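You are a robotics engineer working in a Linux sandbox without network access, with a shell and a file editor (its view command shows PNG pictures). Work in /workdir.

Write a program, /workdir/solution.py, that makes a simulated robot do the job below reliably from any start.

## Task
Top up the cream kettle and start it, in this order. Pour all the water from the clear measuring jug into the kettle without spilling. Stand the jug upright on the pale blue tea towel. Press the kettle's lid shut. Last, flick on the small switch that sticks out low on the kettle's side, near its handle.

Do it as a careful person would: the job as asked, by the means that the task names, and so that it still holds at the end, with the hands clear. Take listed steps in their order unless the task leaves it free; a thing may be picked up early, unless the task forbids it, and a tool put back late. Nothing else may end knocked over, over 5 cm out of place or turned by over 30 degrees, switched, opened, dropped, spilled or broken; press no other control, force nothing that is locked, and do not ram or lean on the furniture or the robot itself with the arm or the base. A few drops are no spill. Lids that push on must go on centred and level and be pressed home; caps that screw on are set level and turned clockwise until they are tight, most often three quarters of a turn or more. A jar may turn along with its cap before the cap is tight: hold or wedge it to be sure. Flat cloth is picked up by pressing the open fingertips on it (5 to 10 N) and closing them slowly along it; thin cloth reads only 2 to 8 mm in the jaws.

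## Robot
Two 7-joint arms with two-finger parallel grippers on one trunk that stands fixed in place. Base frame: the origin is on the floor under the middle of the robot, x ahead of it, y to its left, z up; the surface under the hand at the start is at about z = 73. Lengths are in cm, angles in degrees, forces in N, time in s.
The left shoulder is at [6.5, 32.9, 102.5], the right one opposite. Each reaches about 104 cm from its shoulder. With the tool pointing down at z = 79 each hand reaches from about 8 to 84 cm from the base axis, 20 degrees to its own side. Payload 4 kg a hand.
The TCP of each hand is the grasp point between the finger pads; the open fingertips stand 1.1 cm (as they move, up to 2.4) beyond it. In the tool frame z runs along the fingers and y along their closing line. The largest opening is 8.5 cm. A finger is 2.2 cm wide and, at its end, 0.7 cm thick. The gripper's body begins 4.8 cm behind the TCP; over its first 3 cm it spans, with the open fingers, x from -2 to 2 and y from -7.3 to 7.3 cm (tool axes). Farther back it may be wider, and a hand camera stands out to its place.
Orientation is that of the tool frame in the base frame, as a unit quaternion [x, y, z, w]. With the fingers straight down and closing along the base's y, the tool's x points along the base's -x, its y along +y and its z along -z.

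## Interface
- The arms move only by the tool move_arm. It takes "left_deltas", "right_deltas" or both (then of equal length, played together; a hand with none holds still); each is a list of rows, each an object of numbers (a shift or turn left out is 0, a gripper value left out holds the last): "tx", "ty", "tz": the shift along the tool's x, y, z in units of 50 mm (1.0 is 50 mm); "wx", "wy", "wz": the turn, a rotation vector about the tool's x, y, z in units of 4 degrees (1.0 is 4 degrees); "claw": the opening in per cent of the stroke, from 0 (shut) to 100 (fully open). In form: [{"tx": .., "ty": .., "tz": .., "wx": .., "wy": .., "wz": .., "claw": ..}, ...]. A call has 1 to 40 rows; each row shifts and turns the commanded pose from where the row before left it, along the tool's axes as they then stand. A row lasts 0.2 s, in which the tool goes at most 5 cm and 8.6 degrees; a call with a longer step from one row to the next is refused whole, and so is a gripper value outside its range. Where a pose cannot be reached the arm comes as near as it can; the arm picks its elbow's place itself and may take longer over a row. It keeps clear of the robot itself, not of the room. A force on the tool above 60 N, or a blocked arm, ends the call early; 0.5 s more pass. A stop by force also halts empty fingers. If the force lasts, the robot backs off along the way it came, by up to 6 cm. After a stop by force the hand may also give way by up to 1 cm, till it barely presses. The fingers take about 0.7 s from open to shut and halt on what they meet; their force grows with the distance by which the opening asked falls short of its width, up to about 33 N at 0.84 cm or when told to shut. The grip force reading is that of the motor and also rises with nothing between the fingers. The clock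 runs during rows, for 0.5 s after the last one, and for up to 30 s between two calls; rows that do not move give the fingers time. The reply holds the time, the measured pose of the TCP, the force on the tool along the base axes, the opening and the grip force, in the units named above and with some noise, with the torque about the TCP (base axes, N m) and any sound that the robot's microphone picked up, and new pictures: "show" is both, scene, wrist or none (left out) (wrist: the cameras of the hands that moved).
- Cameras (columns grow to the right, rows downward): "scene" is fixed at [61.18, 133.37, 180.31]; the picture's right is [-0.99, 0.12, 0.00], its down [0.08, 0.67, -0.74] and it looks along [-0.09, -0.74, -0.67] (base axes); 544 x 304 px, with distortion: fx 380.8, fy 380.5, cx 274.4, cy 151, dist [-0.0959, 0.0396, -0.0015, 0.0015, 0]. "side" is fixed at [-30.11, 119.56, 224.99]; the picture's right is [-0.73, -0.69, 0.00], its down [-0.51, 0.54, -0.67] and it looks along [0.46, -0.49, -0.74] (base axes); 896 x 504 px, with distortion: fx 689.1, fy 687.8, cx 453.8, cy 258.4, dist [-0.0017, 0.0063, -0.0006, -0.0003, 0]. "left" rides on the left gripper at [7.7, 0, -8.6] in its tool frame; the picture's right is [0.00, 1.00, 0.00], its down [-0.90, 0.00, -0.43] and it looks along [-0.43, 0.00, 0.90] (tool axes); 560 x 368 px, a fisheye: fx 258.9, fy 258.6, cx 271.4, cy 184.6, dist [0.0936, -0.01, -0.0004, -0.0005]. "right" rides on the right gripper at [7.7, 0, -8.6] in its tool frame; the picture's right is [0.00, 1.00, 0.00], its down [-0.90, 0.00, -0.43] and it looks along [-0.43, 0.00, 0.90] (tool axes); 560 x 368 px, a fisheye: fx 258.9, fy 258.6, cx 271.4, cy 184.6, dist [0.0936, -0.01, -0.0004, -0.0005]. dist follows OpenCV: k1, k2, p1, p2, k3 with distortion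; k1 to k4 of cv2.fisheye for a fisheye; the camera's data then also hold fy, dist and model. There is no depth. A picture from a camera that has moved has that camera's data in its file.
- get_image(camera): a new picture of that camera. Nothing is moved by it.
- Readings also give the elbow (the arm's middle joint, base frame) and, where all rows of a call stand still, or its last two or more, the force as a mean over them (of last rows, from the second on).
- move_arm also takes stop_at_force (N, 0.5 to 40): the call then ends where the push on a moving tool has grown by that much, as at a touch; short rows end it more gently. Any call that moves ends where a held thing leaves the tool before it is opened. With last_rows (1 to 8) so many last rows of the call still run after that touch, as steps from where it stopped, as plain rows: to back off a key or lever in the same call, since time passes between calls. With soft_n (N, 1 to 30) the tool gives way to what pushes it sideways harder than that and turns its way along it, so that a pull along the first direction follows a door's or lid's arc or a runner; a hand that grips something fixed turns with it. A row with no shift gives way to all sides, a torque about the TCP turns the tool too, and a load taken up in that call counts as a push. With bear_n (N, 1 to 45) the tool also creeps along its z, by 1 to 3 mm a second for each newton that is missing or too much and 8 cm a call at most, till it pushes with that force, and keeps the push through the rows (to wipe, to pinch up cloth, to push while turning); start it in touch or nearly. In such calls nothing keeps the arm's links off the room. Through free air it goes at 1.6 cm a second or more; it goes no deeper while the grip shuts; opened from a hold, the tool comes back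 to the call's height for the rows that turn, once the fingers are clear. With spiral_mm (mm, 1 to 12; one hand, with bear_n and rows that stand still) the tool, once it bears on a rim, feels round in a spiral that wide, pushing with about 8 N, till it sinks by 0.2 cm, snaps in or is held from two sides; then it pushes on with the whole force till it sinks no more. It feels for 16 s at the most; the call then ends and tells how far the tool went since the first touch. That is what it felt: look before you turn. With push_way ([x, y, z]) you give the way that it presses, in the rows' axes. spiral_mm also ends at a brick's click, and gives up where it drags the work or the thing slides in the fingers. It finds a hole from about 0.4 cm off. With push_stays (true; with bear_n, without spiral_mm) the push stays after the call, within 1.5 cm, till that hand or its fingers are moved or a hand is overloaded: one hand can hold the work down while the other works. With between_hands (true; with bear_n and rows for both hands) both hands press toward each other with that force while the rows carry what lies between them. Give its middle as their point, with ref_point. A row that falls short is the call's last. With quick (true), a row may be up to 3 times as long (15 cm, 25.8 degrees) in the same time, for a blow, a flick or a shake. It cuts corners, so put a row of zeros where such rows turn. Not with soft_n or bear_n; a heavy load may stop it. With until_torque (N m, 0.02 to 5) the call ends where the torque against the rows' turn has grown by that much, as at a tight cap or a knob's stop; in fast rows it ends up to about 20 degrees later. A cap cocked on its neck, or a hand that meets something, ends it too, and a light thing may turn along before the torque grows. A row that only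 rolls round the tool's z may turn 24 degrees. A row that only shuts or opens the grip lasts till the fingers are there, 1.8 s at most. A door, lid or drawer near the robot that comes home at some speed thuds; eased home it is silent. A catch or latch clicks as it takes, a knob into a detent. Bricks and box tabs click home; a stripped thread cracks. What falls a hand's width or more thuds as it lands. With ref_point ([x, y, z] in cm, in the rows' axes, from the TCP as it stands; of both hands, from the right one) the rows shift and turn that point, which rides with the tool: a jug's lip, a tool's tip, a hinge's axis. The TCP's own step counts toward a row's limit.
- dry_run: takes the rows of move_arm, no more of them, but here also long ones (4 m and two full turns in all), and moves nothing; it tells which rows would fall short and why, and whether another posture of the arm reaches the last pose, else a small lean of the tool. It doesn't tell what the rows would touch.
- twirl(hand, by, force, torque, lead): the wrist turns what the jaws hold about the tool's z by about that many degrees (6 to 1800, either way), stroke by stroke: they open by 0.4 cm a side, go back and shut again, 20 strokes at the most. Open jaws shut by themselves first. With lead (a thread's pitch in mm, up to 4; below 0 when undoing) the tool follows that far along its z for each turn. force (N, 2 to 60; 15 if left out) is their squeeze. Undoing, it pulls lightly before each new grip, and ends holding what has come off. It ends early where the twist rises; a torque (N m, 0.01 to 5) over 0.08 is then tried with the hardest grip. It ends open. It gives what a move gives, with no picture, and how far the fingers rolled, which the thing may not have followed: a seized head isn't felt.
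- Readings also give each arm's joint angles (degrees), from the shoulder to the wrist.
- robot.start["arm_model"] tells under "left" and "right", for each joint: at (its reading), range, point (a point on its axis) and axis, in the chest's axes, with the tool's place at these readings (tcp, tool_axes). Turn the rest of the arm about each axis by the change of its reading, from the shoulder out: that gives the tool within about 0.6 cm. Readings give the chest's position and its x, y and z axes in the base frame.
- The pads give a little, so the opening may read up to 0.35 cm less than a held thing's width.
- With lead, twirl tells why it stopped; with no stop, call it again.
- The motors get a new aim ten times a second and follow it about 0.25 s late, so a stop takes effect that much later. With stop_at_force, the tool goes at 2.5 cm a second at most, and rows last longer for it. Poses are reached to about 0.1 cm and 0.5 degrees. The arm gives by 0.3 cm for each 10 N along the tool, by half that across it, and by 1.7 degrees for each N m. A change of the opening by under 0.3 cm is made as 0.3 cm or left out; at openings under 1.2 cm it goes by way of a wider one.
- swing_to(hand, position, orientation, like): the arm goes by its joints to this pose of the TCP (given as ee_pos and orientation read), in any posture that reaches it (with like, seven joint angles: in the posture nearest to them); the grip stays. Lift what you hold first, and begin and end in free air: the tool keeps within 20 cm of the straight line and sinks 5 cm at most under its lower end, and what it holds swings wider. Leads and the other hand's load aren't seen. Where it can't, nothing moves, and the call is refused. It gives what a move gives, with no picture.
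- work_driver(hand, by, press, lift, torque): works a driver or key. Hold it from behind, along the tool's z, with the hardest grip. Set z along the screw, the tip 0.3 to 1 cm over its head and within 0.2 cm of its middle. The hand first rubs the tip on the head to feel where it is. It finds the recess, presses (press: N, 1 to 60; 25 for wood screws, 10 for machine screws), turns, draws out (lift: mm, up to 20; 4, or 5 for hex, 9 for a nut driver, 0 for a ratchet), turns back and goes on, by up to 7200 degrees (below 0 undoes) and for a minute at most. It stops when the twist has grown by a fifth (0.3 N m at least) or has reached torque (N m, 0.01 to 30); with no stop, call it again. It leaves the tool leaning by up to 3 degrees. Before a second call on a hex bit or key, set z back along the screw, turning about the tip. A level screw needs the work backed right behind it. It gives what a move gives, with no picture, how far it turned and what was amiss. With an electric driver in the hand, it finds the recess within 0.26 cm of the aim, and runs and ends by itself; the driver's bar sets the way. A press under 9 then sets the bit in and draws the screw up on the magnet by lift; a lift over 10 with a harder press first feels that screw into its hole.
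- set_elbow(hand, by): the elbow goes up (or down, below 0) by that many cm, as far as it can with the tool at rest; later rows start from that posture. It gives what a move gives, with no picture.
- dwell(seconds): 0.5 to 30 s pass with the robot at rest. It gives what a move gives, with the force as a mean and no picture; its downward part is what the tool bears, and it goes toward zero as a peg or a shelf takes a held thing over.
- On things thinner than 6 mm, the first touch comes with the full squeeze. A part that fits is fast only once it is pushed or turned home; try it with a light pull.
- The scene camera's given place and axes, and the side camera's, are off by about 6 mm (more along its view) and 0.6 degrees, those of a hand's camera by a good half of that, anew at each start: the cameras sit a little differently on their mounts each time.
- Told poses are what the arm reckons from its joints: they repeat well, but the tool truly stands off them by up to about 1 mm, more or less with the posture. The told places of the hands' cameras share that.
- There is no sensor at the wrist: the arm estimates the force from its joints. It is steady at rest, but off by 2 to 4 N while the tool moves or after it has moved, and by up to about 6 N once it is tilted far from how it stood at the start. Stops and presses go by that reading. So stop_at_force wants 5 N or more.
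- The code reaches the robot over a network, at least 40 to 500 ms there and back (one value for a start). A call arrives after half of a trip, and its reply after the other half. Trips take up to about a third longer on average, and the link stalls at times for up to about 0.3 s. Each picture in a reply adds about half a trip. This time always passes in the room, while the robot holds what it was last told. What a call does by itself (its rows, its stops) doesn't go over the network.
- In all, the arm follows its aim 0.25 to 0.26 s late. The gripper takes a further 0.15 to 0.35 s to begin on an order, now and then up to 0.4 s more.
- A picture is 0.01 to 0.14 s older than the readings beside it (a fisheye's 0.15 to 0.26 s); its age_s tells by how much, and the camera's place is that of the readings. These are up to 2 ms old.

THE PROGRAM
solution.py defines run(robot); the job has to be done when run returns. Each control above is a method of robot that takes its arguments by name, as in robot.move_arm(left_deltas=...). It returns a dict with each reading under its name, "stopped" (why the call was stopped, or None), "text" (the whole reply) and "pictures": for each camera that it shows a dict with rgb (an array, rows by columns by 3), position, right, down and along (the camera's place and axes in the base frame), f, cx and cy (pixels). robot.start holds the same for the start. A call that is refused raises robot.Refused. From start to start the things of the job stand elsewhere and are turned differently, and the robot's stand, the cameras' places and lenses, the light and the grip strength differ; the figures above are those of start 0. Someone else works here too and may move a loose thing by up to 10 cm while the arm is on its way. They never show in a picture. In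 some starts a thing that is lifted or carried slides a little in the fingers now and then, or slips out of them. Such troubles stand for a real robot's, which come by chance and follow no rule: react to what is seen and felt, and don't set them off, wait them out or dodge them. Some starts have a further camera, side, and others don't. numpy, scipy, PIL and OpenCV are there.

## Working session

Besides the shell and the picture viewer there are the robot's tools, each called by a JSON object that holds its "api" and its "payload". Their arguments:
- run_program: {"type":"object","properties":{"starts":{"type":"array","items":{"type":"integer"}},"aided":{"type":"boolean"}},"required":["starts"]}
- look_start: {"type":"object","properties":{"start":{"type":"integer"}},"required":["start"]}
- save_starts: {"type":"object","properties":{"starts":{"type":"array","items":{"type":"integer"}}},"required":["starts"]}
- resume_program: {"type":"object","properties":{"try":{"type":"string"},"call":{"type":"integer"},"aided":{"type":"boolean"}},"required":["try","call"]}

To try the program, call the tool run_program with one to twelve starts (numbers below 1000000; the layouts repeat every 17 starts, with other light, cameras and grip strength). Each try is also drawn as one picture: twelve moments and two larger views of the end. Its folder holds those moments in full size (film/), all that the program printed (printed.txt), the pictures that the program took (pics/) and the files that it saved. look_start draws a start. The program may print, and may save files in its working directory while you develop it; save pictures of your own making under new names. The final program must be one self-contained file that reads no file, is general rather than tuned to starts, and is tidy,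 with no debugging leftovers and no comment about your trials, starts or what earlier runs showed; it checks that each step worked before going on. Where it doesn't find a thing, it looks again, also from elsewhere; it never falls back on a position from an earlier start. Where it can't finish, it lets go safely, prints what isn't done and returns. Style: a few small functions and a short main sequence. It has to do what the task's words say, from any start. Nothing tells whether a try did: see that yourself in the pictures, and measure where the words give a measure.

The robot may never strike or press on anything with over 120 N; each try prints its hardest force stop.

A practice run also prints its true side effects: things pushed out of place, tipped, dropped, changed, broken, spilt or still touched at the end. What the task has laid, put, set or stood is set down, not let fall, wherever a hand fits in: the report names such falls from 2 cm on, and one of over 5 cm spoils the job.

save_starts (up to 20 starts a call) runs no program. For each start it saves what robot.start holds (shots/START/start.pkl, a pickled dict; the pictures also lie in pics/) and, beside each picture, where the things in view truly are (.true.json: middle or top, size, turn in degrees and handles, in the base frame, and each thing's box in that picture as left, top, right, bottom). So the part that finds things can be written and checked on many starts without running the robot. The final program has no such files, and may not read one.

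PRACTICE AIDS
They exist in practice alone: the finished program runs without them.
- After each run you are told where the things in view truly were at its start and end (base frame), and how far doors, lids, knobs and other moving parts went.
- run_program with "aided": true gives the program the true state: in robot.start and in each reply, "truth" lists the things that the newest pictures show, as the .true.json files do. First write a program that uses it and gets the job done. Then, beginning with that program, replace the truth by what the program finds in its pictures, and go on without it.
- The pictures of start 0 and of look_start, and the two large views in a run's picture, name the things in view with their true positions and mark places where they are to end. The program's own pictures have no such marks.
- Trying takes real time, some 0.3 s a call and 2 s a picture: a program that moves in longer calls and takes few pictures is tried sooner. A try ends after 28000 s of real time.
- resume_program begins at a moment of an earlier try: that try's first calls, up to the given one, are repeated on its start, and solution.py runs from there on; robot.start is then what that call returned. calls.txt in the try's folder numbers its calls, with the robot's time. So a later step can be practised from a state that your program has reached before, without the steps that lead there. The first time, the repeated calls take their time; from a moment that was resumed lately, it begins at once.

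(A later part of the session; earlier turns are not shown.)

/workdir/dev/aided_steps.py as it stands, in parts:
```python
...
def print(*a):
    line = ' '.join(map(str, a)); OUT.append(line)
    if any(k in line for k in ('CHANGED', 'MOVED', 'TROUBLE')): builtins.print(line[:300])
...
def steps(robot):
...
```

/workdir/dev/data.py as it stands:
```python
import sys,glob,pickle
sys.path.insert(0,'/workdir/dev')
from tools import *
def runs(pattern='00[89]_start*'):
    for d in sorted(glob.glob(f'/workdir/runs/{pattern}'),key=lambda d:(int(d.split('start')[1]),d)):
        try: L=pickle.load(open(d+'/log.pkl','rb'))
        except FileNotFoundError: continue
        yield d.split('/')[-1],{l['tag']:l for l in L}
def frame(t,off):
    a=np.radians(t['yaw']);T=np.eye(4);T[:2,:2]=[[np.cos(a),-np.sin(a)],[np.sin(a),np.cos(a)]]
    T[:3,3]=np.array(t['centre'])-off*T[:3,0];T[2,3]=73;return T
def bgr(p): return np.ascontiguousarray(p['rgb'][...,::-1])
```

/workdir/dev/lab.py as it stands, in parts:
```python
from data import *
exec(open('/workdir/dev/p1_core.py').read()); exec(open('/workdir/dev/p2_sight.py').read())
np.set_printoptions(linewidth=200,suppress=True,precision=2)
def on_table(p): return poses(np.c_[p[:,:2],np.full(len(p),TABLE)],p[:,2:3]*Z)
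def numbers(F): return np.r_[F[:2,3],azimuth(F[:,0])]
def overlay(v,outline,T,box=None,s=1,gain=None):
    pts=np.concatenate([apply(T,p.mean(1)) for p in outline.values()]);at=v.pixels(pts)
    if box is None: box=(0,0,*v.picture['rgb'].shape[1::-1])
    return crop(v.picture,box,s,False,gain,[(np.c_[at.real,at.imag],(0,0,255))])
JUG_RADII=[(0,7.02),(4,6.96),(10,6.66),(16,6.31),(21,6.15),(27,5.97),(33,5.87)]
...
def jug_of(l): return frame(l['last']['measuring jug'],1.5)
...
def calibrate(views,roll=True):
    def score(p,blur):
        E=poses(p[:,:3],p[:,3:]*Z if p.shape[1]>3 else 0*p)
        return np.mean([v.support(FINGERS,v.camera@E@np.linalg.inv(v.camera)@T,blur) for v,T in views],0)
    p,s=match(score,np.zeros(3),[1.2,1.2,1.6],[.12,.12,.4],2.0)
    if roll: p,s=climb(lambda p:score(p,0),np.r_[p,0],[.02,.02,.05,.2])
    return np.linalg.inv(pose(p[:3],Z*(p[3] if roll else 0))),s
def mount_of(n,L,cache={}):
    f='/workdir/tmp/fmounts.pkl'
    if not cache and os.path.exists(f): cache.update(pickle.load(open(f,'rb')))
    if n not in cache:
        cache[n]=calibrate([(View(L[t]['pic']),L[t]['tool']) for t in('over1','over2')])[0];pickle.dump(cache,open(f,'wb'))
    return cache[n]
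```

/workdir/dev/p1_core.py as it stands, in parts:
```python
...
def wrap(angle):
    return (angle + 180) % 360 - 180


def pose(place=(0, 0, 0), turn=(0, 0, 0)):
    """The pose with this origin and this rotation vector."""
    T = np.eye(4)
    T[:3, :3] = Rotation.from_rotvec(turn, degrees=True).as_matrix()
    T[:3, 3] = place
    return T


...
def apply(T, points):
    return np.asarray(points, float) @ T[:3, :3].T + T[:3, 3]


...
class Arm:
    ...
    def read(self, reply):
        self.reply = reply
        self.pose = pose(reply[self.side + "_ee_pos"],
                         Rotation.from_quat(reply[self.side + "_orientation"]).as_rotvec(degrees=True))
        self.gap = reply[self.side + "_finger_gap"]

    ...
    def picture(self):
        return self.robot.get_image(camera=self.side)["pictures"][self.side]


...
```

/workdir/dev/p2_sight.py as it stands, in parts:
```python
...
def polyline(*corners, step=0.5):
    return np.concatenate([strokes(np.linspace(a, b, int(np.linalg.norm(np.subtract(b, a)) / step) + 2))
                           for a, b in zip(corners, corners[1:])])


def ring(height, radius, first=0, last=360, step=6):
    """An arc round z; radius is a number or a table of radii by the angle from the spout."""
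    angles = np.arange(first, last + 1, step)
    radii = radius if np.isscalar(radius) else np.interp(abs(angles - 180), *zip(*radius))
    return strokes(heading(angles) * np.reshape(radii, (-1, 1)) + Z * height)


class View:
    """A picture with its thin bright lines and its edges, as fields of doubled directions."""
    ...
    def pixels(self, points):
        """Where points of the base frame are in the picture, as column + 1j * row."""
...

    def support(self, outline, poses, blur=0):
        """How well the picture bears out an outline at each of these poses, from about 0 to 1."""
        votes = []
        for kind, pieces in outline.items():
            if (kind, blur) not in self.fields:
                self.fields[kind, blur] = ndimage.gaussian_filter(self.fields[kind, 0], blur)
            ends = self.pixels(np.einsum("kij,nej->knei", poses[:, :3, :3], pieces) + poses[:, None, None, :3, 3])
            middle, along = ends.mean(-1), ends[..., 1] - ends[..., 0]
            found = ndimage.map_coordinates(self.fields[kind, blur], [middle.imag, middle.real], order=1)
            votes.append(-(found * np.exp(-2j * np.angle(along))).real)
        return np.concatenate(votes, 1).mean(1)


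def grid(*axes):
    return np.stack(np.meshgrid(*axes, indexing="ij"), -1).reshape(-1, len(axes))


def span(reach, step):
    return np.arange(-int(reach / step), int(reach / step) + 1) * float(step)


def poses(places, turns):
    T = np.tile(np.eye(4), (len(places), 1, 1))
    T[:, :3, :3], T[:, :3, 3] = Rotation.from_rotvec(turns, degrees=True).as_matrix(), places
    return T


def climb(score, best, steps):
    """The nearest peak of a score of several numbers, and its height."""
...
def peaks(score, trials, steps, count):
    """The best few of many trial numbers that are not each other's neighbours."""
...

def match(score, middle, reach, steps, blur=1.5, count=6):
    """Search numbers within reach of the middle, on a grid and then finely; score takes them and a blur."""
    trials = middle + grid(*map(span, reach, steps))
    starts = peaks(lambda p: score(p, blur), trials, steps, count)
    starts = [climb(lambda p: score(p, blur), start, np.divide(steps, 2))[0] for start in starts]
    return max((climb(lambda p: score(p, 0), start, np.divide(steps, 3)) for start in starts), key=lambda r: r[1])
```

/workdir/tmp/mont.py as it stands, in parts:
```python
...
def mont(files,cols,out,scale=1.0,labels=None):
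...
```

View /workdir/tmp/m.png

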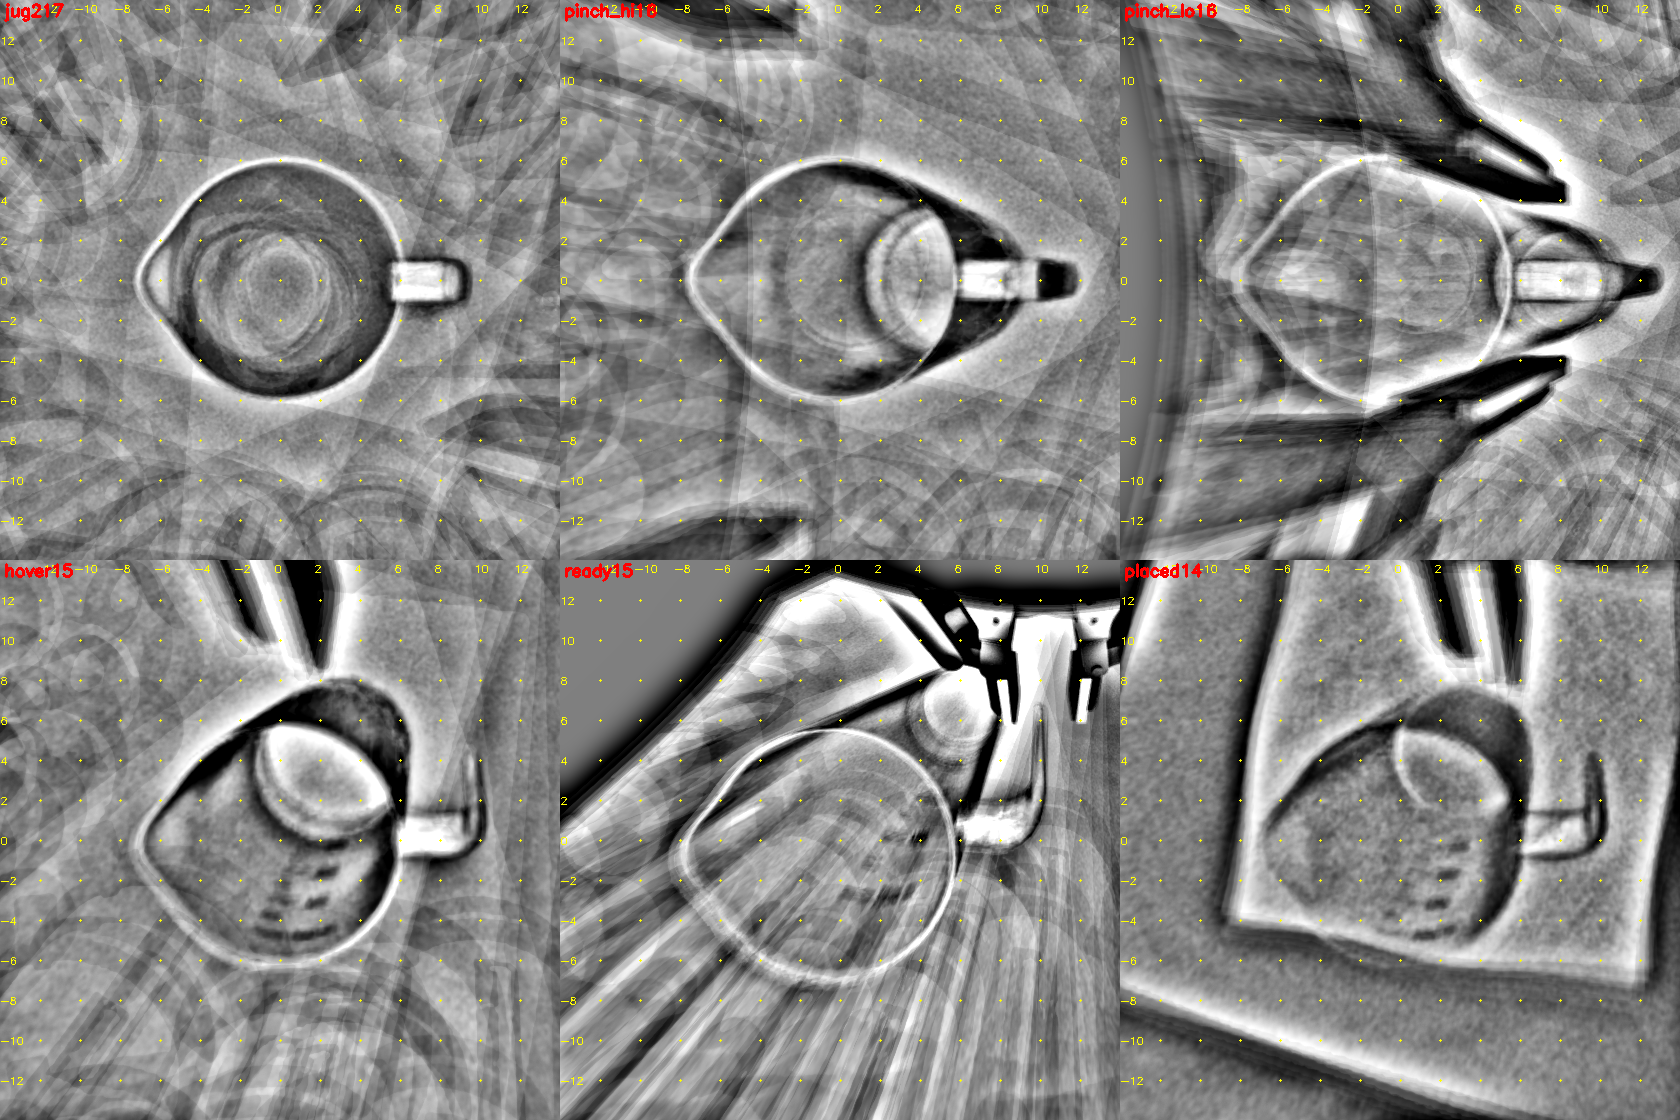

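```bash
cd /workdir && cat > tmp/t.py <<'E'
from avg2 import *
D=[(n,L,mount_of(n,L)) for n,L in runs()]
def views(tag,f=jug_of):
    return [(View(L[tag]['pic'],m),f(L[tag])) for n,L,m in D if tag in L and L[tag]['last']['measuring jug']['tilt']<3]
for tag in ['jug2','pinch_hi','pinch_lo','hover','ready','released','placed']:
    V=views(tag);print(tag)
    for z in (12.8,13.3,13.8):
        print('  z',z,[ (y,round(np.mean([v.support({'edges':polyline([6.4,y,z],[8.8,y,z],step=.25)},F[None])[0] for v,F in V]),2)) for y in (-1.2,-1.1,-1.0,-.9,.9,1.0,1.1,1.2)])
    print('  bar',[ (x,y,round(np.mean([v.support({'edges':polyline([x,y,5],[x,y,11],step=.25)},F[None])[0] for v,F in V]),2)) for x in (9,10) for y in (-1.0,1.0)])
    for kind in('lines','edges'):
        print('  rim',kind,[ (d,round(np.mean([v.support({kind:ring(14.4,[(a,r+d) for a,r in JUG_RADII],step=4)},F[None])[0] for v,F in V]),2)) for d in (-.3,-.2,-.1,0,.1,.2,.3)])
    print('  foot',[ (z,r,round(np.mean([v.support({'edges':ring(z,r,step=4)},F[None])[0] for v,F in V]),2)) for z in (0.1,.6) for r in (4.3,4.5,4.7,4.9)])
E
cd tmp && python t.py | sed 's/np.float64//g'
```

```text
jug2
  z 12.8 [(-1.2, (0.18)), (-1.1, (0.29)), (-1.0, (0.43)), (-0.9, (0.45)), (0.9, (0.31)), (1.0, (0.38)), (1.1, (0.33)), (1.2, (0.26))]
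  z 13.3 [(-1.2, (0.21)), (-1.1, (0.33)), (-1.0, (0.46)), (-0.9, (0.44)), (0.9, (0.39)), (1.0, (0.4)), (1.1, (0.3)), (1.2, (0.16))]
  z 13.8 [(-1.2, (0.24)), (-1.1, (0.36)), (-1.0, (0.42)), (-0.9, (0.38)), (0.9, (0.41)), (1.0, (0.35)), (1.1, (0.19)), (1.2, (0.13))]
  bar [(9, -1.0, (0.17)), (9, 1.0, (0.1)), (10, -1.0, (0.25)), (10, 1.0, (0.06))]
  rim lines [(-0.3, (0.05)), (-0.2, (0.14)), (-0.1, (0.32)), (0, (0.45)), (0.1, (0.37)), (0.2, (0.2)), (0.3, (0.09))]
  rim edges [(-0.3, (0.29)), (-0.2, (0.4)), (-0.1, (0.44)), (0, (0.4)), (0.1, (0.33)), (0.2, (0.24)), (0.3, (0.15))]
  foot [(0.1, 4.3, (0.07)), (0.1, 4.5, (0.19)), (0.1, 4.7, (0.33)), (0.1, 4.9, (0.43)), (0.6, 4.3, (0.1)), (0.6, 4.5, (0.22)), (0.6, 4.7, (0.37)), (0.6, 4.9, (0.45))]
pinch_hi
  z 12.8 [(-1.2, (0.17)), (-1.1, (0.35)), (-1.0, (0.48)), (-0.9, (0.49)), (0.9, (0.46)), (1.0, (0.51)), (1.1, (0.47)), (1.2, (0.32))]
  z 13.3 [(-1.2, (0.17)), (-1.1, (0.35)), (-1.0, (0.48)), (-0.9, (0.51)), (0.9, (0.49)), (1.0, (0.53)), (1.1, (0.47)), (1.2, (0.32))]
  z 13.8 [(-1.2, (0.17)), (-1.1, (0.34)), (-1.0, (0.49)), (-0.9, (0.53)), (0.9, (0.52)), (1.0, (0.54)), (1.1, (0.47)), (1.2, (0.3))]
  bar [(9, -1.0, (0.32)), (9, 1.0, (0.21)), (10, -1.0, (0.37)), (10, 1.0, (0.29))]
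  rim lines [(-0.3, (0.1)), (-0.2, (0.23)), (-0.1, (0.4)), (0, (0.49)), (0.1, (0.42)), (0.2, (0.26)), (0.3, (0.14))]
  rim edges [(-0.3, (0.25)), (-0.2, (0.35)), (-0.1, (0.4)), (0, (0.42)), (0.1, (0.42)), (0.2, (0.38)), (0.3, (0.3))]
  foot [(0.1, 4.3, (0.06)), (0.1, 4.5, (0.11)), (0.1, 4.7, (0.16)), (0.1, 4.9, (0.25)), (0.6, 4.3, (0.11)), (0.6, 4.5, (0.15)), (0.6, 4.7, (0.2)), (0.6, 4.9, (0.27))]
pinch_lo
  z 12.8 [(-1.2, (0.21)), (-1.1, (0.42)), (-1.0, (0.49)), (-0.9, (0.35)), (0.9, (0.36)), (1.0, (0.47)), (1.1, (0.34)), (1.2, (0.25))]
  z 13.3 [(-1.2, (0.21)), (-1.1, (0.33)), (-1.0, (0.49)), (-0.9, (0.43)), (0.9, (0.43)), (1.0, (0.48)), (1.1, (0.32)), (1.2, (0.25))]
  z 13.8 [(-1.2, (0.18)), (-1.1, (0.26)), (-1.0, (0.48)), (-0.9, (0.47)), (0.9, (0.48)), (1.0, (0.4)), (1.1, (0.31)), (1.2, (0.16))]
  bar [(9, -1.0, (0.25)), (9, 1.0, (0.19)), (10, -1.0, (0.42)), (10, 1.0, (0.37))]
  rim lines [(-0.3, (0.08)), (-0.2, (0.15)), (-0.1, (0.3)), (0, (0.4)), (0.1, (0.33)), (0.2, (0.21)), (0.3, (0.11))]
  rim edges [(-0.3, (0.24)), (-0.2, (0.32)), (-0.1, (0.36)), (0, (0.37)), (0.1, (0.39)), (0.2, (0.36)), (0.3, (0.28))]
  foot [(0.1, 4.3, (0.06)), (0.1, 4.5, (0.11)), (0.1, 4.7, (0.15)), (0.1, 4.9, (0.19)), (0.6, 4.3, (0.09)), (0.6, 4.5, (0.12)), (0.6, 4.7, (0.16)), (0.6, 4.9, (0.24))]
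hover
  z 12.8 [(-1.2, (0.57)), (-1.1, (0.54)), (-1.0, (0.48)), (-0.9, (0.38)), (0.9, (0.25)), (1.0, (0.22)), (1.1, (0.18)), (1.2, (0.08))]
  z 13.3 [(-1.2, (0.44)), (-1.1, (0.53)), (-1.0, (0.57)), (-0.9, (0.56)), (0.9, (0.35)), (1.0, (0.33)), (1.1, (0.26)), (1.2, (0.21))]
  z 13.8 [(-1.2, (0.15)), (-1.1, (0.23)), (-1.0, (0.36)), (-0.9, (0.48)), (0.9, (0.26)), (1.0, (0.31)), (1.1, (0.35)), (1.2, (0.33))]
  bar [(9, -1.0, (0.36)), (9, 1.0, (0.32)), (10, -1.0, (0.42)), (10, 1.0, (0.34))]
  rim lines [(-0.3, (0.21)), (-0.2, (0.3)), (-0.1, (0.37)), (0, (0.41)), (0.1, (0.4)), (0.2, (0.35)), (0.3, (0.23))]
  rim edges [(-0.3, (0.28)), (-0.2, (0.37)), (-0.1, (0.42)), (0, (0.42)), (0.1, (0.4)), (0.2, (0.36)), (0.3, (0.31))]
  foot [(0.1, 4.3, (0.07)), (0.1, 4.5, (0.15)), (0.1, 4.7, (0.25)), (0.1, 4.9, (0.33)), (0.6, 4.3, (0.11)), (0.6, 4.5, (0.21)), (0.6, 4.7, (0.28)), (0.6, 4.9, (0.32))]
ready
  z 12.8 [(-1.2, (0.28)), (-1.1, (0.21)), (-1.0, (0.18)), (-0.9, (0.22)), (0.9, (0.2)), (1.0, (0.12)), (1.1, (0.04)), (1.2, (-0.02))]
  z 13.3 [(-1.2, (0.49)), (-1.1, (0.53)), (-1.0, (0.52)), (-0.9, (0.49)), (0.9, (0.25)), (1.0, (0.28)), (1.1, (0.31)), (1.2, (0.29))]
  z 13.8 [(-1.2, (0.15)), (-1.1, (0.17)), (-1.0, (0.23)), (-0.9, (0.31)), (0.9, (0.41)), (1.0, (0.4)), (1.1, (0.31)), (1.2, (0.23))]
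  bar [(9, -1.0, (0.46)), (9, 1.0, (0.36)), (10, -1.0, (0.54)), (10, 1.0, (0.5))]
  rim lines [(-0.3, (0.12)), (-0.2, (0.19)), (-0.1, (0.34)), (0, (0.42)), (0.1, (0.37)), (0.2, (0.22)), (0.3, (0.12))]
  rim edges [(-0.3, (0.26)), (-0.2, (0.36)), (-0.1, (0.46)), (0, (0.52)), (0.1, (0.5)), (0.2, (0.42)), (0.3, (0.3))]
  foot [(0.1, 4.3, (0.1)), (0.1, 4.5, (0.08)), (0.1, 4.7, (0.04)), (0.1, 4.9, (0.05)), (0.6, 4.3, (0.12)), (0.6, 4.5, (0.12)), (0.6, 4.7, (0.13)), (0.6, 4.9, (0.16))]
released
  z 12.8 [(-1.2, (0.05)), (-1.1, (0.07)), (-1.0, (0.08)), (-0.9, (0.09)), (0.9, (0.25)), (1.0, (0.18)), (1.1, (0.09)), (1.2, (0.03))]
  z 13.3 [(-1.2, (0.45)), (-1.1, (0.38)), (-1.0, (0.3)), (-0.9, (0.22)), (0.9, (0.24)), (1.0, (0.28)), (1.1, (0.26)), (1.2, (0.24))]
  z 13.8 [(-1.2, (0.13)), (-1.1, (0.22)), (-1.0, (0.33)), (-0.9, (0.41)), (0.9, (0.09)), (1.0, (0.09)), (1.1, (0.11)), (1.2, (0.15))]
  bar [(9, -1.0, (0.47)), (9, 1.0, (0.26)), (10, -1.0, (0.46)), (10, 1.0, (0.36))]
  rim lines [(-0.3, (0.15)), (-0.2, (0.22)), (-0.1, (0.26)), (0, (0.29)), (0.1, (0.32)), (0.2, (0.28)), (0.3, (0.19))]
  rim edges [(-0.3, (0.19)), (-0.2, (0.23)), (-0.1, (0.26)), (0, (0.32)), (0.1, (0.35)), (0.2, (0.35)), (0.3, (0.32))]
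  foot [(0.1, 4.3, (0.09)), (0.1, 4.5, (0.14)), (0.1, 4.7, (0.21)), (0.1, 4.9, (0.24)), (0.6, 4.3, (0.12)), (0.6, 4.5, (0.17)), (0.6, 4.7, (0.22)), (0.6, 4.9, (0.21))]
placed
  z 12.8 [(-1.2, (0.37)), (-1.1, (0.39)), (-1.0, (0.32)), (-0.9, (0.25)), (0.9, (0.22)), (1.0, (0.23)), (1.1, (0.24)), (1.2, (0.19))]
  z 13.3 [(-1.2, (0.34)), (-1.1, (0.34)), (-1.0, (0.35)), (-0.9, (0.38)), (0.9, (0.27)), (1.0, (0.26)), (1.1, (0.21)), (1.2, (0.21))]
  z 13.8 [(-1.2, (0.25)), (-1.1, (0.31)), (-1.0, (0.33)), (-0.9, (0.33)), (0.9, (0.19)), (1.0, (0.23)), (1.1, (0.26)), (1.2, (0.25))]
  bar [(9, -1.0, (0.24)), (9, 1.0, (0.28)), (10, -1.0, (0.4)), (10, 1.0, (0.22))]
  rim lines [(-0.3, (0.13)), (-0.2, (0.13)), (-0.1, (0.12)), (0, (0.13)), (0.1, (0.15)), (0.2, (0.17)), (0.3, (0.17))]
  rim edges [(-0.3, (0.16)), (-0.2, (0.2)), (-0.1, (0.24)), (0, (0.28)), (0.1, (0.3)), (0.2, (0.29)), (0.3, (0.26))]
  foot [(0.1, 4.3, (0.18)), (0.1, 4.5, (0.21)), (0.1, 4.7, (0.23)), (0.1, 4.9, (0.24)), (0.6, 4.3, (0.16)), (0.6, 4.5, (0.2)), (0.6, 4.7, (0.23)), (0.6, 4.9, (0.24))]
```

```bash
cd /workdir && cat >> dev/lab.py <<'E'
def mirrored(pieces): return np.concatenate([pieces,pieces*[1,-1,1]])
JUG_HANDLE=mirrored(np.concatenate([polyline([6.3,1,13.4],[8.8,1,13.4],step=.2),polyline([10,1,11],[10,1,4],step=.7)]))
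JUG={'lines':ring(14.4,JUG_RADII,step=4),'edges':np.concatenate([ring(14.4,JUG_RADII,step=9),ring(0.4,4.95,step=18),JUG_HANDLE])}
JUG_RING={'lines':ring(14.4,5.9,step=10),'edges':np.concatenate([ring(14.4,5.9,step=20),ring(0.4,4.95,step=30)])}
def find(views,rough,fine,near,reach,count=4,all=False):
    def score(outline): return lambda p,blur:np.mean([v.support(outline,on_table(p),blur) for v in views],0)
    trials=np.r_[near[:2],0]+grid(span(reach,.4),span(reach,.4),[0])
    spots=peaks(lambda p:score(rough)(p,1.5),trials,[.8,.8,1],count)
    R=[match(score(fine),s,[.4,.4,180],[.4,.4,4],1.5,3) for s in spots]
    R.sort(key=lambda r:-r[1])
    return R if all else R[0]
E
cat > tmp/t.py <<'E'
from avg2 import *
import time
D=[(n,L,mount_of(n,L)) for n,L in runs()]
for tag in sys.argv[1:]:
    E=[];t=time.time()
    for n,L,m in D:
        if tag not in L or L[tag]['last']['measuring jug']['tilt']>3: continue
        F=numbers(jug_of(L[tag]));R=find([View(L[tag]['pic'],m)],JUG_RING,JUG,F+np.random.uniform(-3,3,3),12,all=True)
        e=R[0][0]-F;e[2]=wrap(e[2]);false=max([r[1] for r in R if np.hypot(*(r[0]-F)[:2])>1.5],default=0)
        E.append([*e,R[0][1],false])
    E=np.array(E);print(tag,len(E),'time',round((time.time()-t)/len(E),2),'sd',E[:,:3].std(0),'max',abs(E[:,:3]).max(0));print('   true ',np.sort(E[:,3]));print('   false',np.sort(E[:,4]))
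E
cd tmp && (python t.py jug0 jug1 jug2 pinch_hi pinch_lo > o1.txt & python t.py turned hover ready released placed > o2.txt; wait; cat o1.txt o2.txt)
```

```text
jug0 17 time 1.11 sd [0.16 0.13 0.63] max [0.4  0.34 1.25]
   true  [0.41 0.44 0.44 0.46 0.46 0.46 0.52 0.52 0.55 0.55 0.57 0.57 0.57 0.58 0.58 0.58 0.62]
   false [0.   0.15 0.16 0.17 0.17 0.17 0.17 0.18 0.18 0.18 0.19 0.2  0.2  0.21 0.22 0.25 0.27]
jug1 17 time 1.1 sd [ 0.11  0.17 10.56] max [ 0.3   0.38 44.67]
   true  [0.38 0.41 0.43 0.43 0.44 0.47 0.48 0.5  0.51 0.53 0.53 0.54 0.54 0.55 0.56 0.56 0.57]
   false [0.14 0.17 0.17 0.17 0.17 0.18 0.18 0.19 0.19 0.19 0.2  0.2  0.2  0.21 0.22 0.22 0.3 ]
jug2 17 time 1.11 sd [0.1  0.09 0.42] max [0.22 0.23 1.  ]
   true  [0.43 0.45 0.46 0.48 0.49 0.49 0.51 0.54 0.55 0.55 0.55 0.56 0.57 0.57 0.58 0.58 0.6 ]
   false [0.15 0.15 0.17 0.17 0.17 0.18 0.18 0.18 0.19 0.2  0.21 0.21 0.21 0.22 0.22 0.25 0.28]
pinch_hi 16 time 1.1 sd [0.1  0.13 0.53] max [0.25 0.31 1.58]
   true  [0.47 0.48 0.49 0.5  0.51 0.52 0.55 0.56 0.56 0.57 0.58 0.59 0.6  0.61 0.61 0.61]
   false [0.13 0.15 0.17 0.17 0.18 0.18 0.18 0.19 0.19 0.24 0.24 0.25 0.28 0.29 0.32 0.32]
pinch_lo 16 time 1.12 sd [0.1  0.11 0.39] max [0.25 0.3  0.83]
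   true  [0.39 0.4  0.4  0.43 0.44 0.45 0.46 0.47 0.48 0.48 0.51 0.51 0.54 0.54 0.55 0.57]
   false [0.15 0.17 0.17 0.17 0.2  0.2  0.21 0.22 0.23 0.23 0.23 0.24 0.24 0.26 0.27 0.31]
turned 16 time 1.14 sd [0.08 0.12 0.3 ] max [0.19 0.26 0.83]
   true  [0.41 0.41 0.42 0.43 0.45 0.45 0.46 0.46 0.47 0.47 0.5  0.5  0.5  0.5  0.56 0.56]
   false [0.12 0.19 0.19 0.19 0.19 0.2  0.2  0.21 0.21 0.21 0.22 0.23 0.24 0.25 0.26 0.29]
hover 15 time 1.14 sd [0.17 0.13 0.43] max [0.26 0.31 1.08]
   true  [0.5  0.5  0.51 0.52 0.52 0.54 0.54 0.54 0.55 0.56 0.56 0.57 0.59 0.64 0.67]
   false [0.2  0.2  0.21 0.21 0.22 0.22 0.25 0.28 0.28 0.29 0.29 0.3  0.31 0.32 0.34]
ready 15 time 1.18 sd [0.1  0.09 3.71] max [ 0.32  0.22 12.  ]
   true  [0.38 0.44 0.44 0.46 0.47 0.49 0.49 0.52 0.57 0.58 0.6  0.61 0.63 0.64 0.65]
   false [0.14 0.16 0.17 0.18 0.18 0.18 0.18 0.19 0.2  0.22 0.22 0.26 0.26 0.27 0.29]
released 14 time 1.16 sd [0.09 0.2  1.23] max [0.23 0.47 3.83]
   true  [0.38 0.38 0.39 0.4  0.4  0.43 0.43 0.44 0.44 0.46 0.48 0.49 0.55 0.6 ]
   false [0.16 0.17 0.18 0.18 0.18 0.19 0.2  0.2  0.21 0.21 0.22 0.23 0.23 0.31]
placed 14 time 1.11 sd [0.32 0.24 3.93] max [ 0.73  0.48 13.83]
   true  [0.22 0.23 0.24 0.25 0.27 0.27 0.28 0.28 0.29 0.3  0.32 0.37 0.37 0.38]
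   false [0.17 0.17 0.17 0.17 0.18 0.18 0.19 0.19 0.19 0.2  0.2  0.21 0.21 0.24]
```

```bash
cd /workdir && python - <<'E'
s=open('dev/p2_sight.py').read()
old=s[s.index('    def support(self'):s.index('def grid(')]
new='''    def support(self, outline, poses, slop=0):
        """How well the picture bears out an outline, give or take slop cm, at each pose: about 0 to 1."""
        votes = []
        for kind, pieces in outline.items():
            points = np.einsum("kij,nej->knei", poses[:, :3, :3], pieces) + poses[:, None, None, :3, 3]
            distance = np.linalg.norm(points[len(poses) // 2, :, 0] - self.camera[:3, 3], axis=1).mean()
            blur = np.ceil(slop * self.picture["f"] / distance)
            if (kind, blur) not in self.fields:
                self.fields[kind, blur] = ndimage.gaussian_filter(self.fields[kind, 0], blur)
            ends = self.pixels(points)
            middle, along = ends.mean(-1), ends[..., 1] - ends[..., 0]
            found = ndimage.map_coordinates(self.fields[kind, blur], [middle.imag, middle.real], order=1)
            votes.append(-(found * np.exp(-2j * np.angle(along))).real)
        return np.concatenate(votes, 1).mean(1)


'''
s=s.replace(old,new)
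old=s[s.index('def match('):]
new='''def match(score, middle, reach, steps, count=4):
    """Search numbers within reach of the middle, on a grid and then finely; score takes them and a slop."""
    def rough(numbers):
        return score(numbers, steps[0] / 2)
    starts = peaks(rough, middle + grid(*map(span, reach, steps)), steps, count)
    starts = [climb(rough, start, np.divide(steps, 2))[0] for start in starts]
    return max((climb(lambda p: score(p, 0), start, np.divide(steps, 3)) for start in starts), key=lambda r: r[1])
'''
s=s.replace(old,new)
open('dev/p2_sight.py','w').write(s)
s=open('dev/lab.py').read()
s=s.replace("[.12,.12,.4],2.0)","[.12,.12,.4],6)").replace("score(rough)(p,1.5)","score(rough)(p,.2)").replace("[.4,.4,4],1.5,3)","[.4,.4,4],3)")
open('dev/lab.py','w').write(s)
E
cd tmp && (python t.py jug0 jug1 jug2 pinch_hi pinch_lo > o1.txt & python t.py turned hover ready released placed > o2.txt; wait; cat o1.txt o2.txt)
```

```text
jug0 17 time 1.22 sd [0.16 0.13 3.73] max [ 0.4   0.35 15.75]
   true  [0.41 0.41 0.44 0.44 0.46 0.46 0.52 0.52 0.55 0.55 0.57 0.57 0.57 0.58 0.58 0.58 0.62]
   false [0.   0.   0.13 0.15 0.15 0.16 0.16 0.17 0.18 0.18 0.18 0.19 0.19 0.21 0.26 0.27 0.37]
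jug1 17 time 1.26 sd [ 0.11  0.17 10.61] max [ 0.3   0.39 44.83]
   true  [0.38 0.41 0.43 0.43 0.44 0.47 0.48 0.5  0.51 0.53 0.53 0.54 0.54 0.55 0.56 0.56 0.57]
   false [0.14 0.16 0.17 0.17 0.17 0.18 0.19 0.19 0.19 0.19 0.2  0.2  0.2  0.2  0.21 0.22 0.3 ]
jug2 17 time 1.27 sd [0.1  0.09 0.41] max [0.22 0.22 0.92]
   true  [0.43 0.45 0.46 0.48 0.49 0.49 0.51 0.54 0.55 0.55 0.55 0.56 0.57 0.57 0.58 0.58 0.6 ]
   false [0.14 0.15 0.17 0.17 0.18 0.18 0.18 0.18 0.19 0.19 0.2  0.21 0.22 0.22 0.22 0.22 0.23]
pinch_hi 16 time 1.17 sd [0.1  0.13 0.56] max [0.25 0.3  1.75]
   true  [0.47 0.48 0.49 0.5  0.51 0.52 0.55 0.56 0.56 0.57 0.58 0.59 0.6  0.61 0.61 0.62]
   false [0.15 0.15 0.17 0.17 0.17 0.18 0.18 0.19 0.22 0.22 0.24 0.24 0.27 0.29 0.32 0.32]
pinch_lo 16 time 1.28 sd [0.1  0.12 0.4 ] max [0.24 0.32 0.75]
   true  [0.39 0.4  0.4  0.43 0.44 0.45 0.46 0.48 0.48 0.48 0.51 0.51 0.54 0.54 0.55 0.57]
   false [0.14 0.17 0.17 0.19 0.2  0.2  0.21 0.21 0.22 0.22 0.23 0.24 0.24 0.26 0.27 0.31]
turned 16 time 1.22 sd [0.08 0.12 0.28] max [0.19 0.27 0.75]
   true  [0.41 0.41 0.42 0.43 0.45 0.45 0.46 0.46 0.47 0.47 0.5  0.5  0.5  0.5  0.56 0.56]
   false [0.12 0.15 0.18 0.19 0.2  0.2  0.2  0.21 0.21 0.22 0.24 0.25 0.26 0.26 0.27 0.29]
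hover 15 time 1.22 sd [0.17 0.13 0.44] max [0.28 0.31 1.17]
   true  [0.5  0.5  0.51 0.52 0.52 0.54 0.54 0.54 0.55 0.56 0.56 0.57 0.59 0.64 0.67]
   false [0.18 0.2  0.21 0.22 0.23 0.25 0.27 0.28 0.29 0.29 0.31 0.31 0.32 0.34 0.34]
ready 15 time 1.34 sd [0.15 0.08 3.73] max [ 0.57  0.22 12.33]
   true  [0.39 0.44 0.44 0.46 0.47 0.49 0.49 0.52 0.56 0.58 0.6  0.6  0.62 0.64 0.65]
   false [0.14 0.17 0.17 0.18 0.18 0.18 0.18 0.19 0.21 0.24 0.25 0.25 0.26 0.26 0.29]
released 14 time 1.28 sd [0.09 0.2  0.69] max [0.24 0.48 1.5 ]
   true  [0.38 0.38 0.39 0.4  0.4  0.43 0.43 0.43 0.44 0.45 0.46 0.49 0.55 0.6 ]
   false [0.17 0.17 0.19 0.19 0.2  0.2  0.21 0.21 0.21 0.21 0.22 0.22 0.23 0.31]
placed 14 time 1.16 sd [0.29 0.26 3.17] max [ 0.73  0.48 11.75]
   true  [0.22 0.22 0.23 0.24 0.27 0.27 0.28 0.29 0.3  0.3  0.31 0.34 0.35 0.37]
   false [0.16 0.17 0.17 0.17 0.18 0.18 0.18 0.19 0.19 0.19 0.2  0.2  0.21 0.23]
```

```bash
cd /workdir/tmp && cat > t2.py <<'E'
from avg2 import *
D=[(n,L,mount_of(n,L)) for n,L in runs()]
ims=[];labs=[]
for tag in ('jug0','jug1','ready'):
    for n,L,m in D:
        if tag not in L: continue
        v=View(L[tag]['pic'],m);F=numbers(jug_of(L[tag]))
        for k in range(2):
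            p,s=find([v],JUG_RING,JUG,F+np.random.uniform(-3,3,3),6,count=2)
            e=p-F;e[2]=wrap(e[2])
            if abs(e[2])>3:
                q,t=match(lambda p,b:v.support(JUG,on_table(p),b),F,[.6,.6,6],[.2,.2,3])
                print(tag,n,e,round(s,2),'local',q-F,round(t,2));ims.append(overlay(v,JUG,on_table(p[None])[0]));labs.append(n+tag);break
mont(ims,3,'m.png',1,labs)
E
python t2.py
```

```text
jug0 009_start9 [ 0.26  0.24 15.83] 0.41 local [ 0.28  0.26 -0.81] 0.46
jug1 008_start4 [  0.15   0.12 -14.75] 0.45 local [0.12 0.09 0.69] 0.54
jug1 009_start9 [   0.      0.24 -136.33] 0.37 local [-0.02  0.2   0.12] 0.43
jug1 009_start16 [  0.05   0.39 -44.75] 0.41 local [0.04 0.3  1.56] 0.4
ready 008_start2 [  0.14  -0.04 -12.25] 0.47 local [ 0.03 -0.03 -0.12] 0.46
ready 009_start10 [-0.07  0.15  3.58] 0.46 local [-0.07  0.14  3.56] 0.46
ready 009_start11 [ 0.14 -0.03 -4.25] 0.62 local [ 0.14 -0.02  2.44] 0.63
ready 009_start14 [-0.07  0.22  3.33] 0.49 local [-0.07  0.21  3.19] 0.49
```

View /workdir/tmp/m.png

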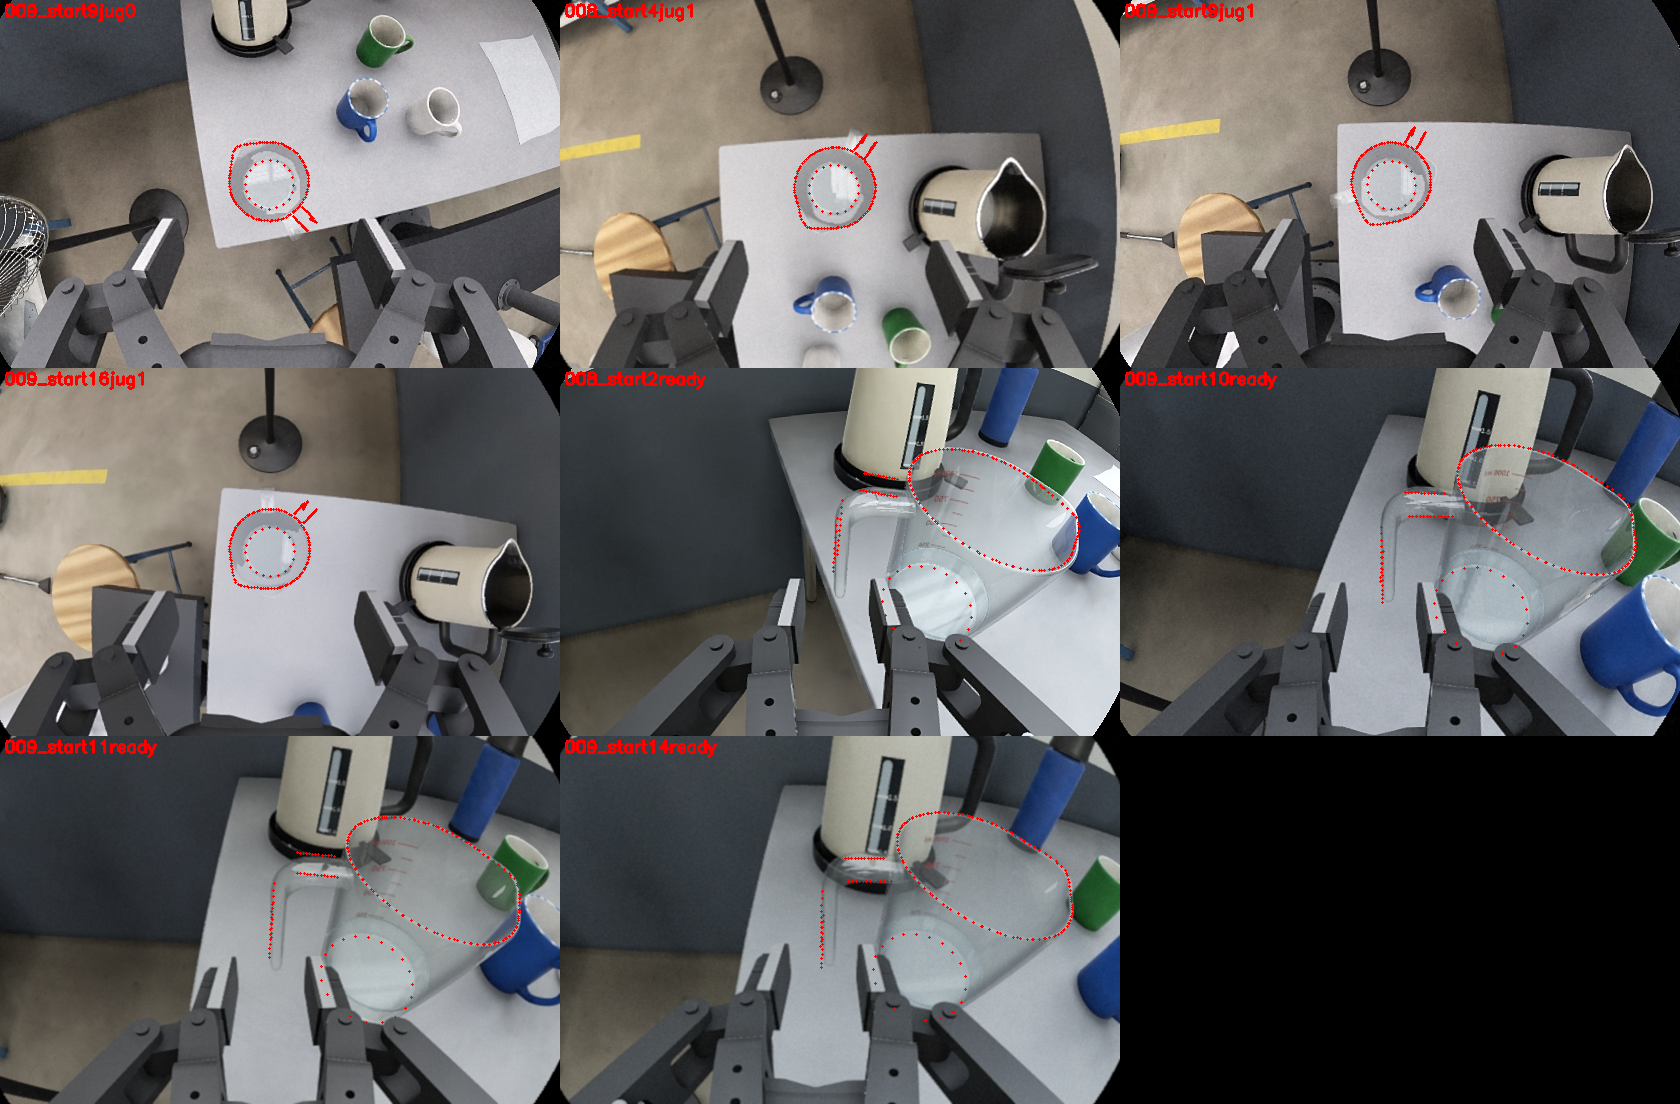

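```bash
cd /workdir && cat >> dev/lab.py <<'E'
KETTLE_RADII=[(0,7.9),(5,7.7),(12,7.1),(20,6.45),(30,5.95),(42,5.72),(50,5.7)]
PADDLE=apply(pose(turn=Z*-60),polyline([9.7,1.2,4.2],[12.4,1.2,4.2],[12.4,-1.2,4.2],[9.7,-1.2,4.2],step=.25))
def inset(radii,by): return [(a,r-by) for a,r in radii]
KETTLE={'lines':ring(21.2,KETTLE_RADII,40,320,step=4),'edges':np.concatenate([PADDLE,ring(21.2,inset(KETTLE_RADII,.3),40,320,step=8)])}
KETTLE_RING={'lines':ring(21.2,5.7,step=10),'edges':ring(0,8.7,step=20)}
E
cd tmp && cat > t2.py <<'E'
from avg2 import *
D=[(n,L,mount_of(n,L)) for n,L in runs()]
def views(tag,f=kettle_of):
    return [(View(L[tag]['pic'],m),f(L[tag])) for n,L,m in D if tag in L]
def show(V,name,f,A,B):
    S=np.array([[np.mean([v.support({'edges':f(a,b)},F[None])[0] for v,F in V]) for b in B] for a in A])
    i,j=np.unravel_index(S.argmax(),S.shape);print('  ',name,round(A[i],2),round(B[j],2),round(S.max(),2))
    return S
T={}
for tag in ['start_left','over1','over2','kettle1','kettle4','switch_far','switch_near','look']:
    V=views(tag);print(tag)
    for k,(name,f,A,B) in enumerate([('base',lambda z,r:ring(z,r,step=10),np.arange(0,2.6,.5),np.arange(8.0,9.6,.1)),('cream',lambda z,r:ring(z,r,200,340,step=5),np.arange(2.5,5.1,.25),np.arange(7.2,8.3,.1)),
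      ('lid',lambda z,r:ring(z,r,-130,130,step=8),np.arange(20.8,22.2,.2),np.arange(5.4,6.3,.1)),
      ('paddle',lambda z,r:apply(pose(turn=Z*-60),polyline([r-2.7,1.2,z],[r,1.2,z],[r,-1.2,z],[r-2.7,-1.2,z],step=.25)),np.arange(3.4,4.8,.2),np.arange(12,12.9,.1))]):
        if (name=='lid')!=(tag=='kettle4') and name=='lid': continue
        S=show(V,name,f,A,B);T.setdefault(name,[A,B,0])[2]+=S
for name,(A,B,S) in T.items():
    i,j=np.unravel_index(S.argmax(),S.shape);print(name,round(A[i],2),round(B[j],2))
E
python t2.py
```

```text
start_left
   base 0.0 9.0 0.31
   cream 3.0 7.8 0.76
   paddle 4.0 12.9 0.19
over1
   base 2.5 9.2 0.43
   cream 4.0 8.0 0.81
   paddle 4.6 12.8 0.44
over2
   base 1.5 9.2 0.47
   cream 3.0 7.9 0.8
   paddle 3.4 12.5 0.49
kettle1
   base 2.5 8.1 0.57
   cream 5.0 7.8 0.71
   paddle 4.0 12.5 0.57
kettle4
   base 1.0 9.0 0.37
   cream 5.0 7.9 0.76
   lid 21.2 5.9 0.53
   paddle 3.6 12.6 0.55
switch_far
   base 0.5 9.2 0.29
   cream 3.25 7.9 0.78
   paddle 3.8 12.7 0.41
switch_near
   base 0.5 9.3 0.24
   cream 3.0 7.7 0.73
   paddle 3.6 12.5 0.39
look
   base 2.5 8.9 0.18
   cream 3.25 8.1 0.19
   paddle 3.4 12.5 0.4
base 0.5 9.1
cream 3.25 7.9
paddle 3.6 12.6
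lid 21.2 5.9
```

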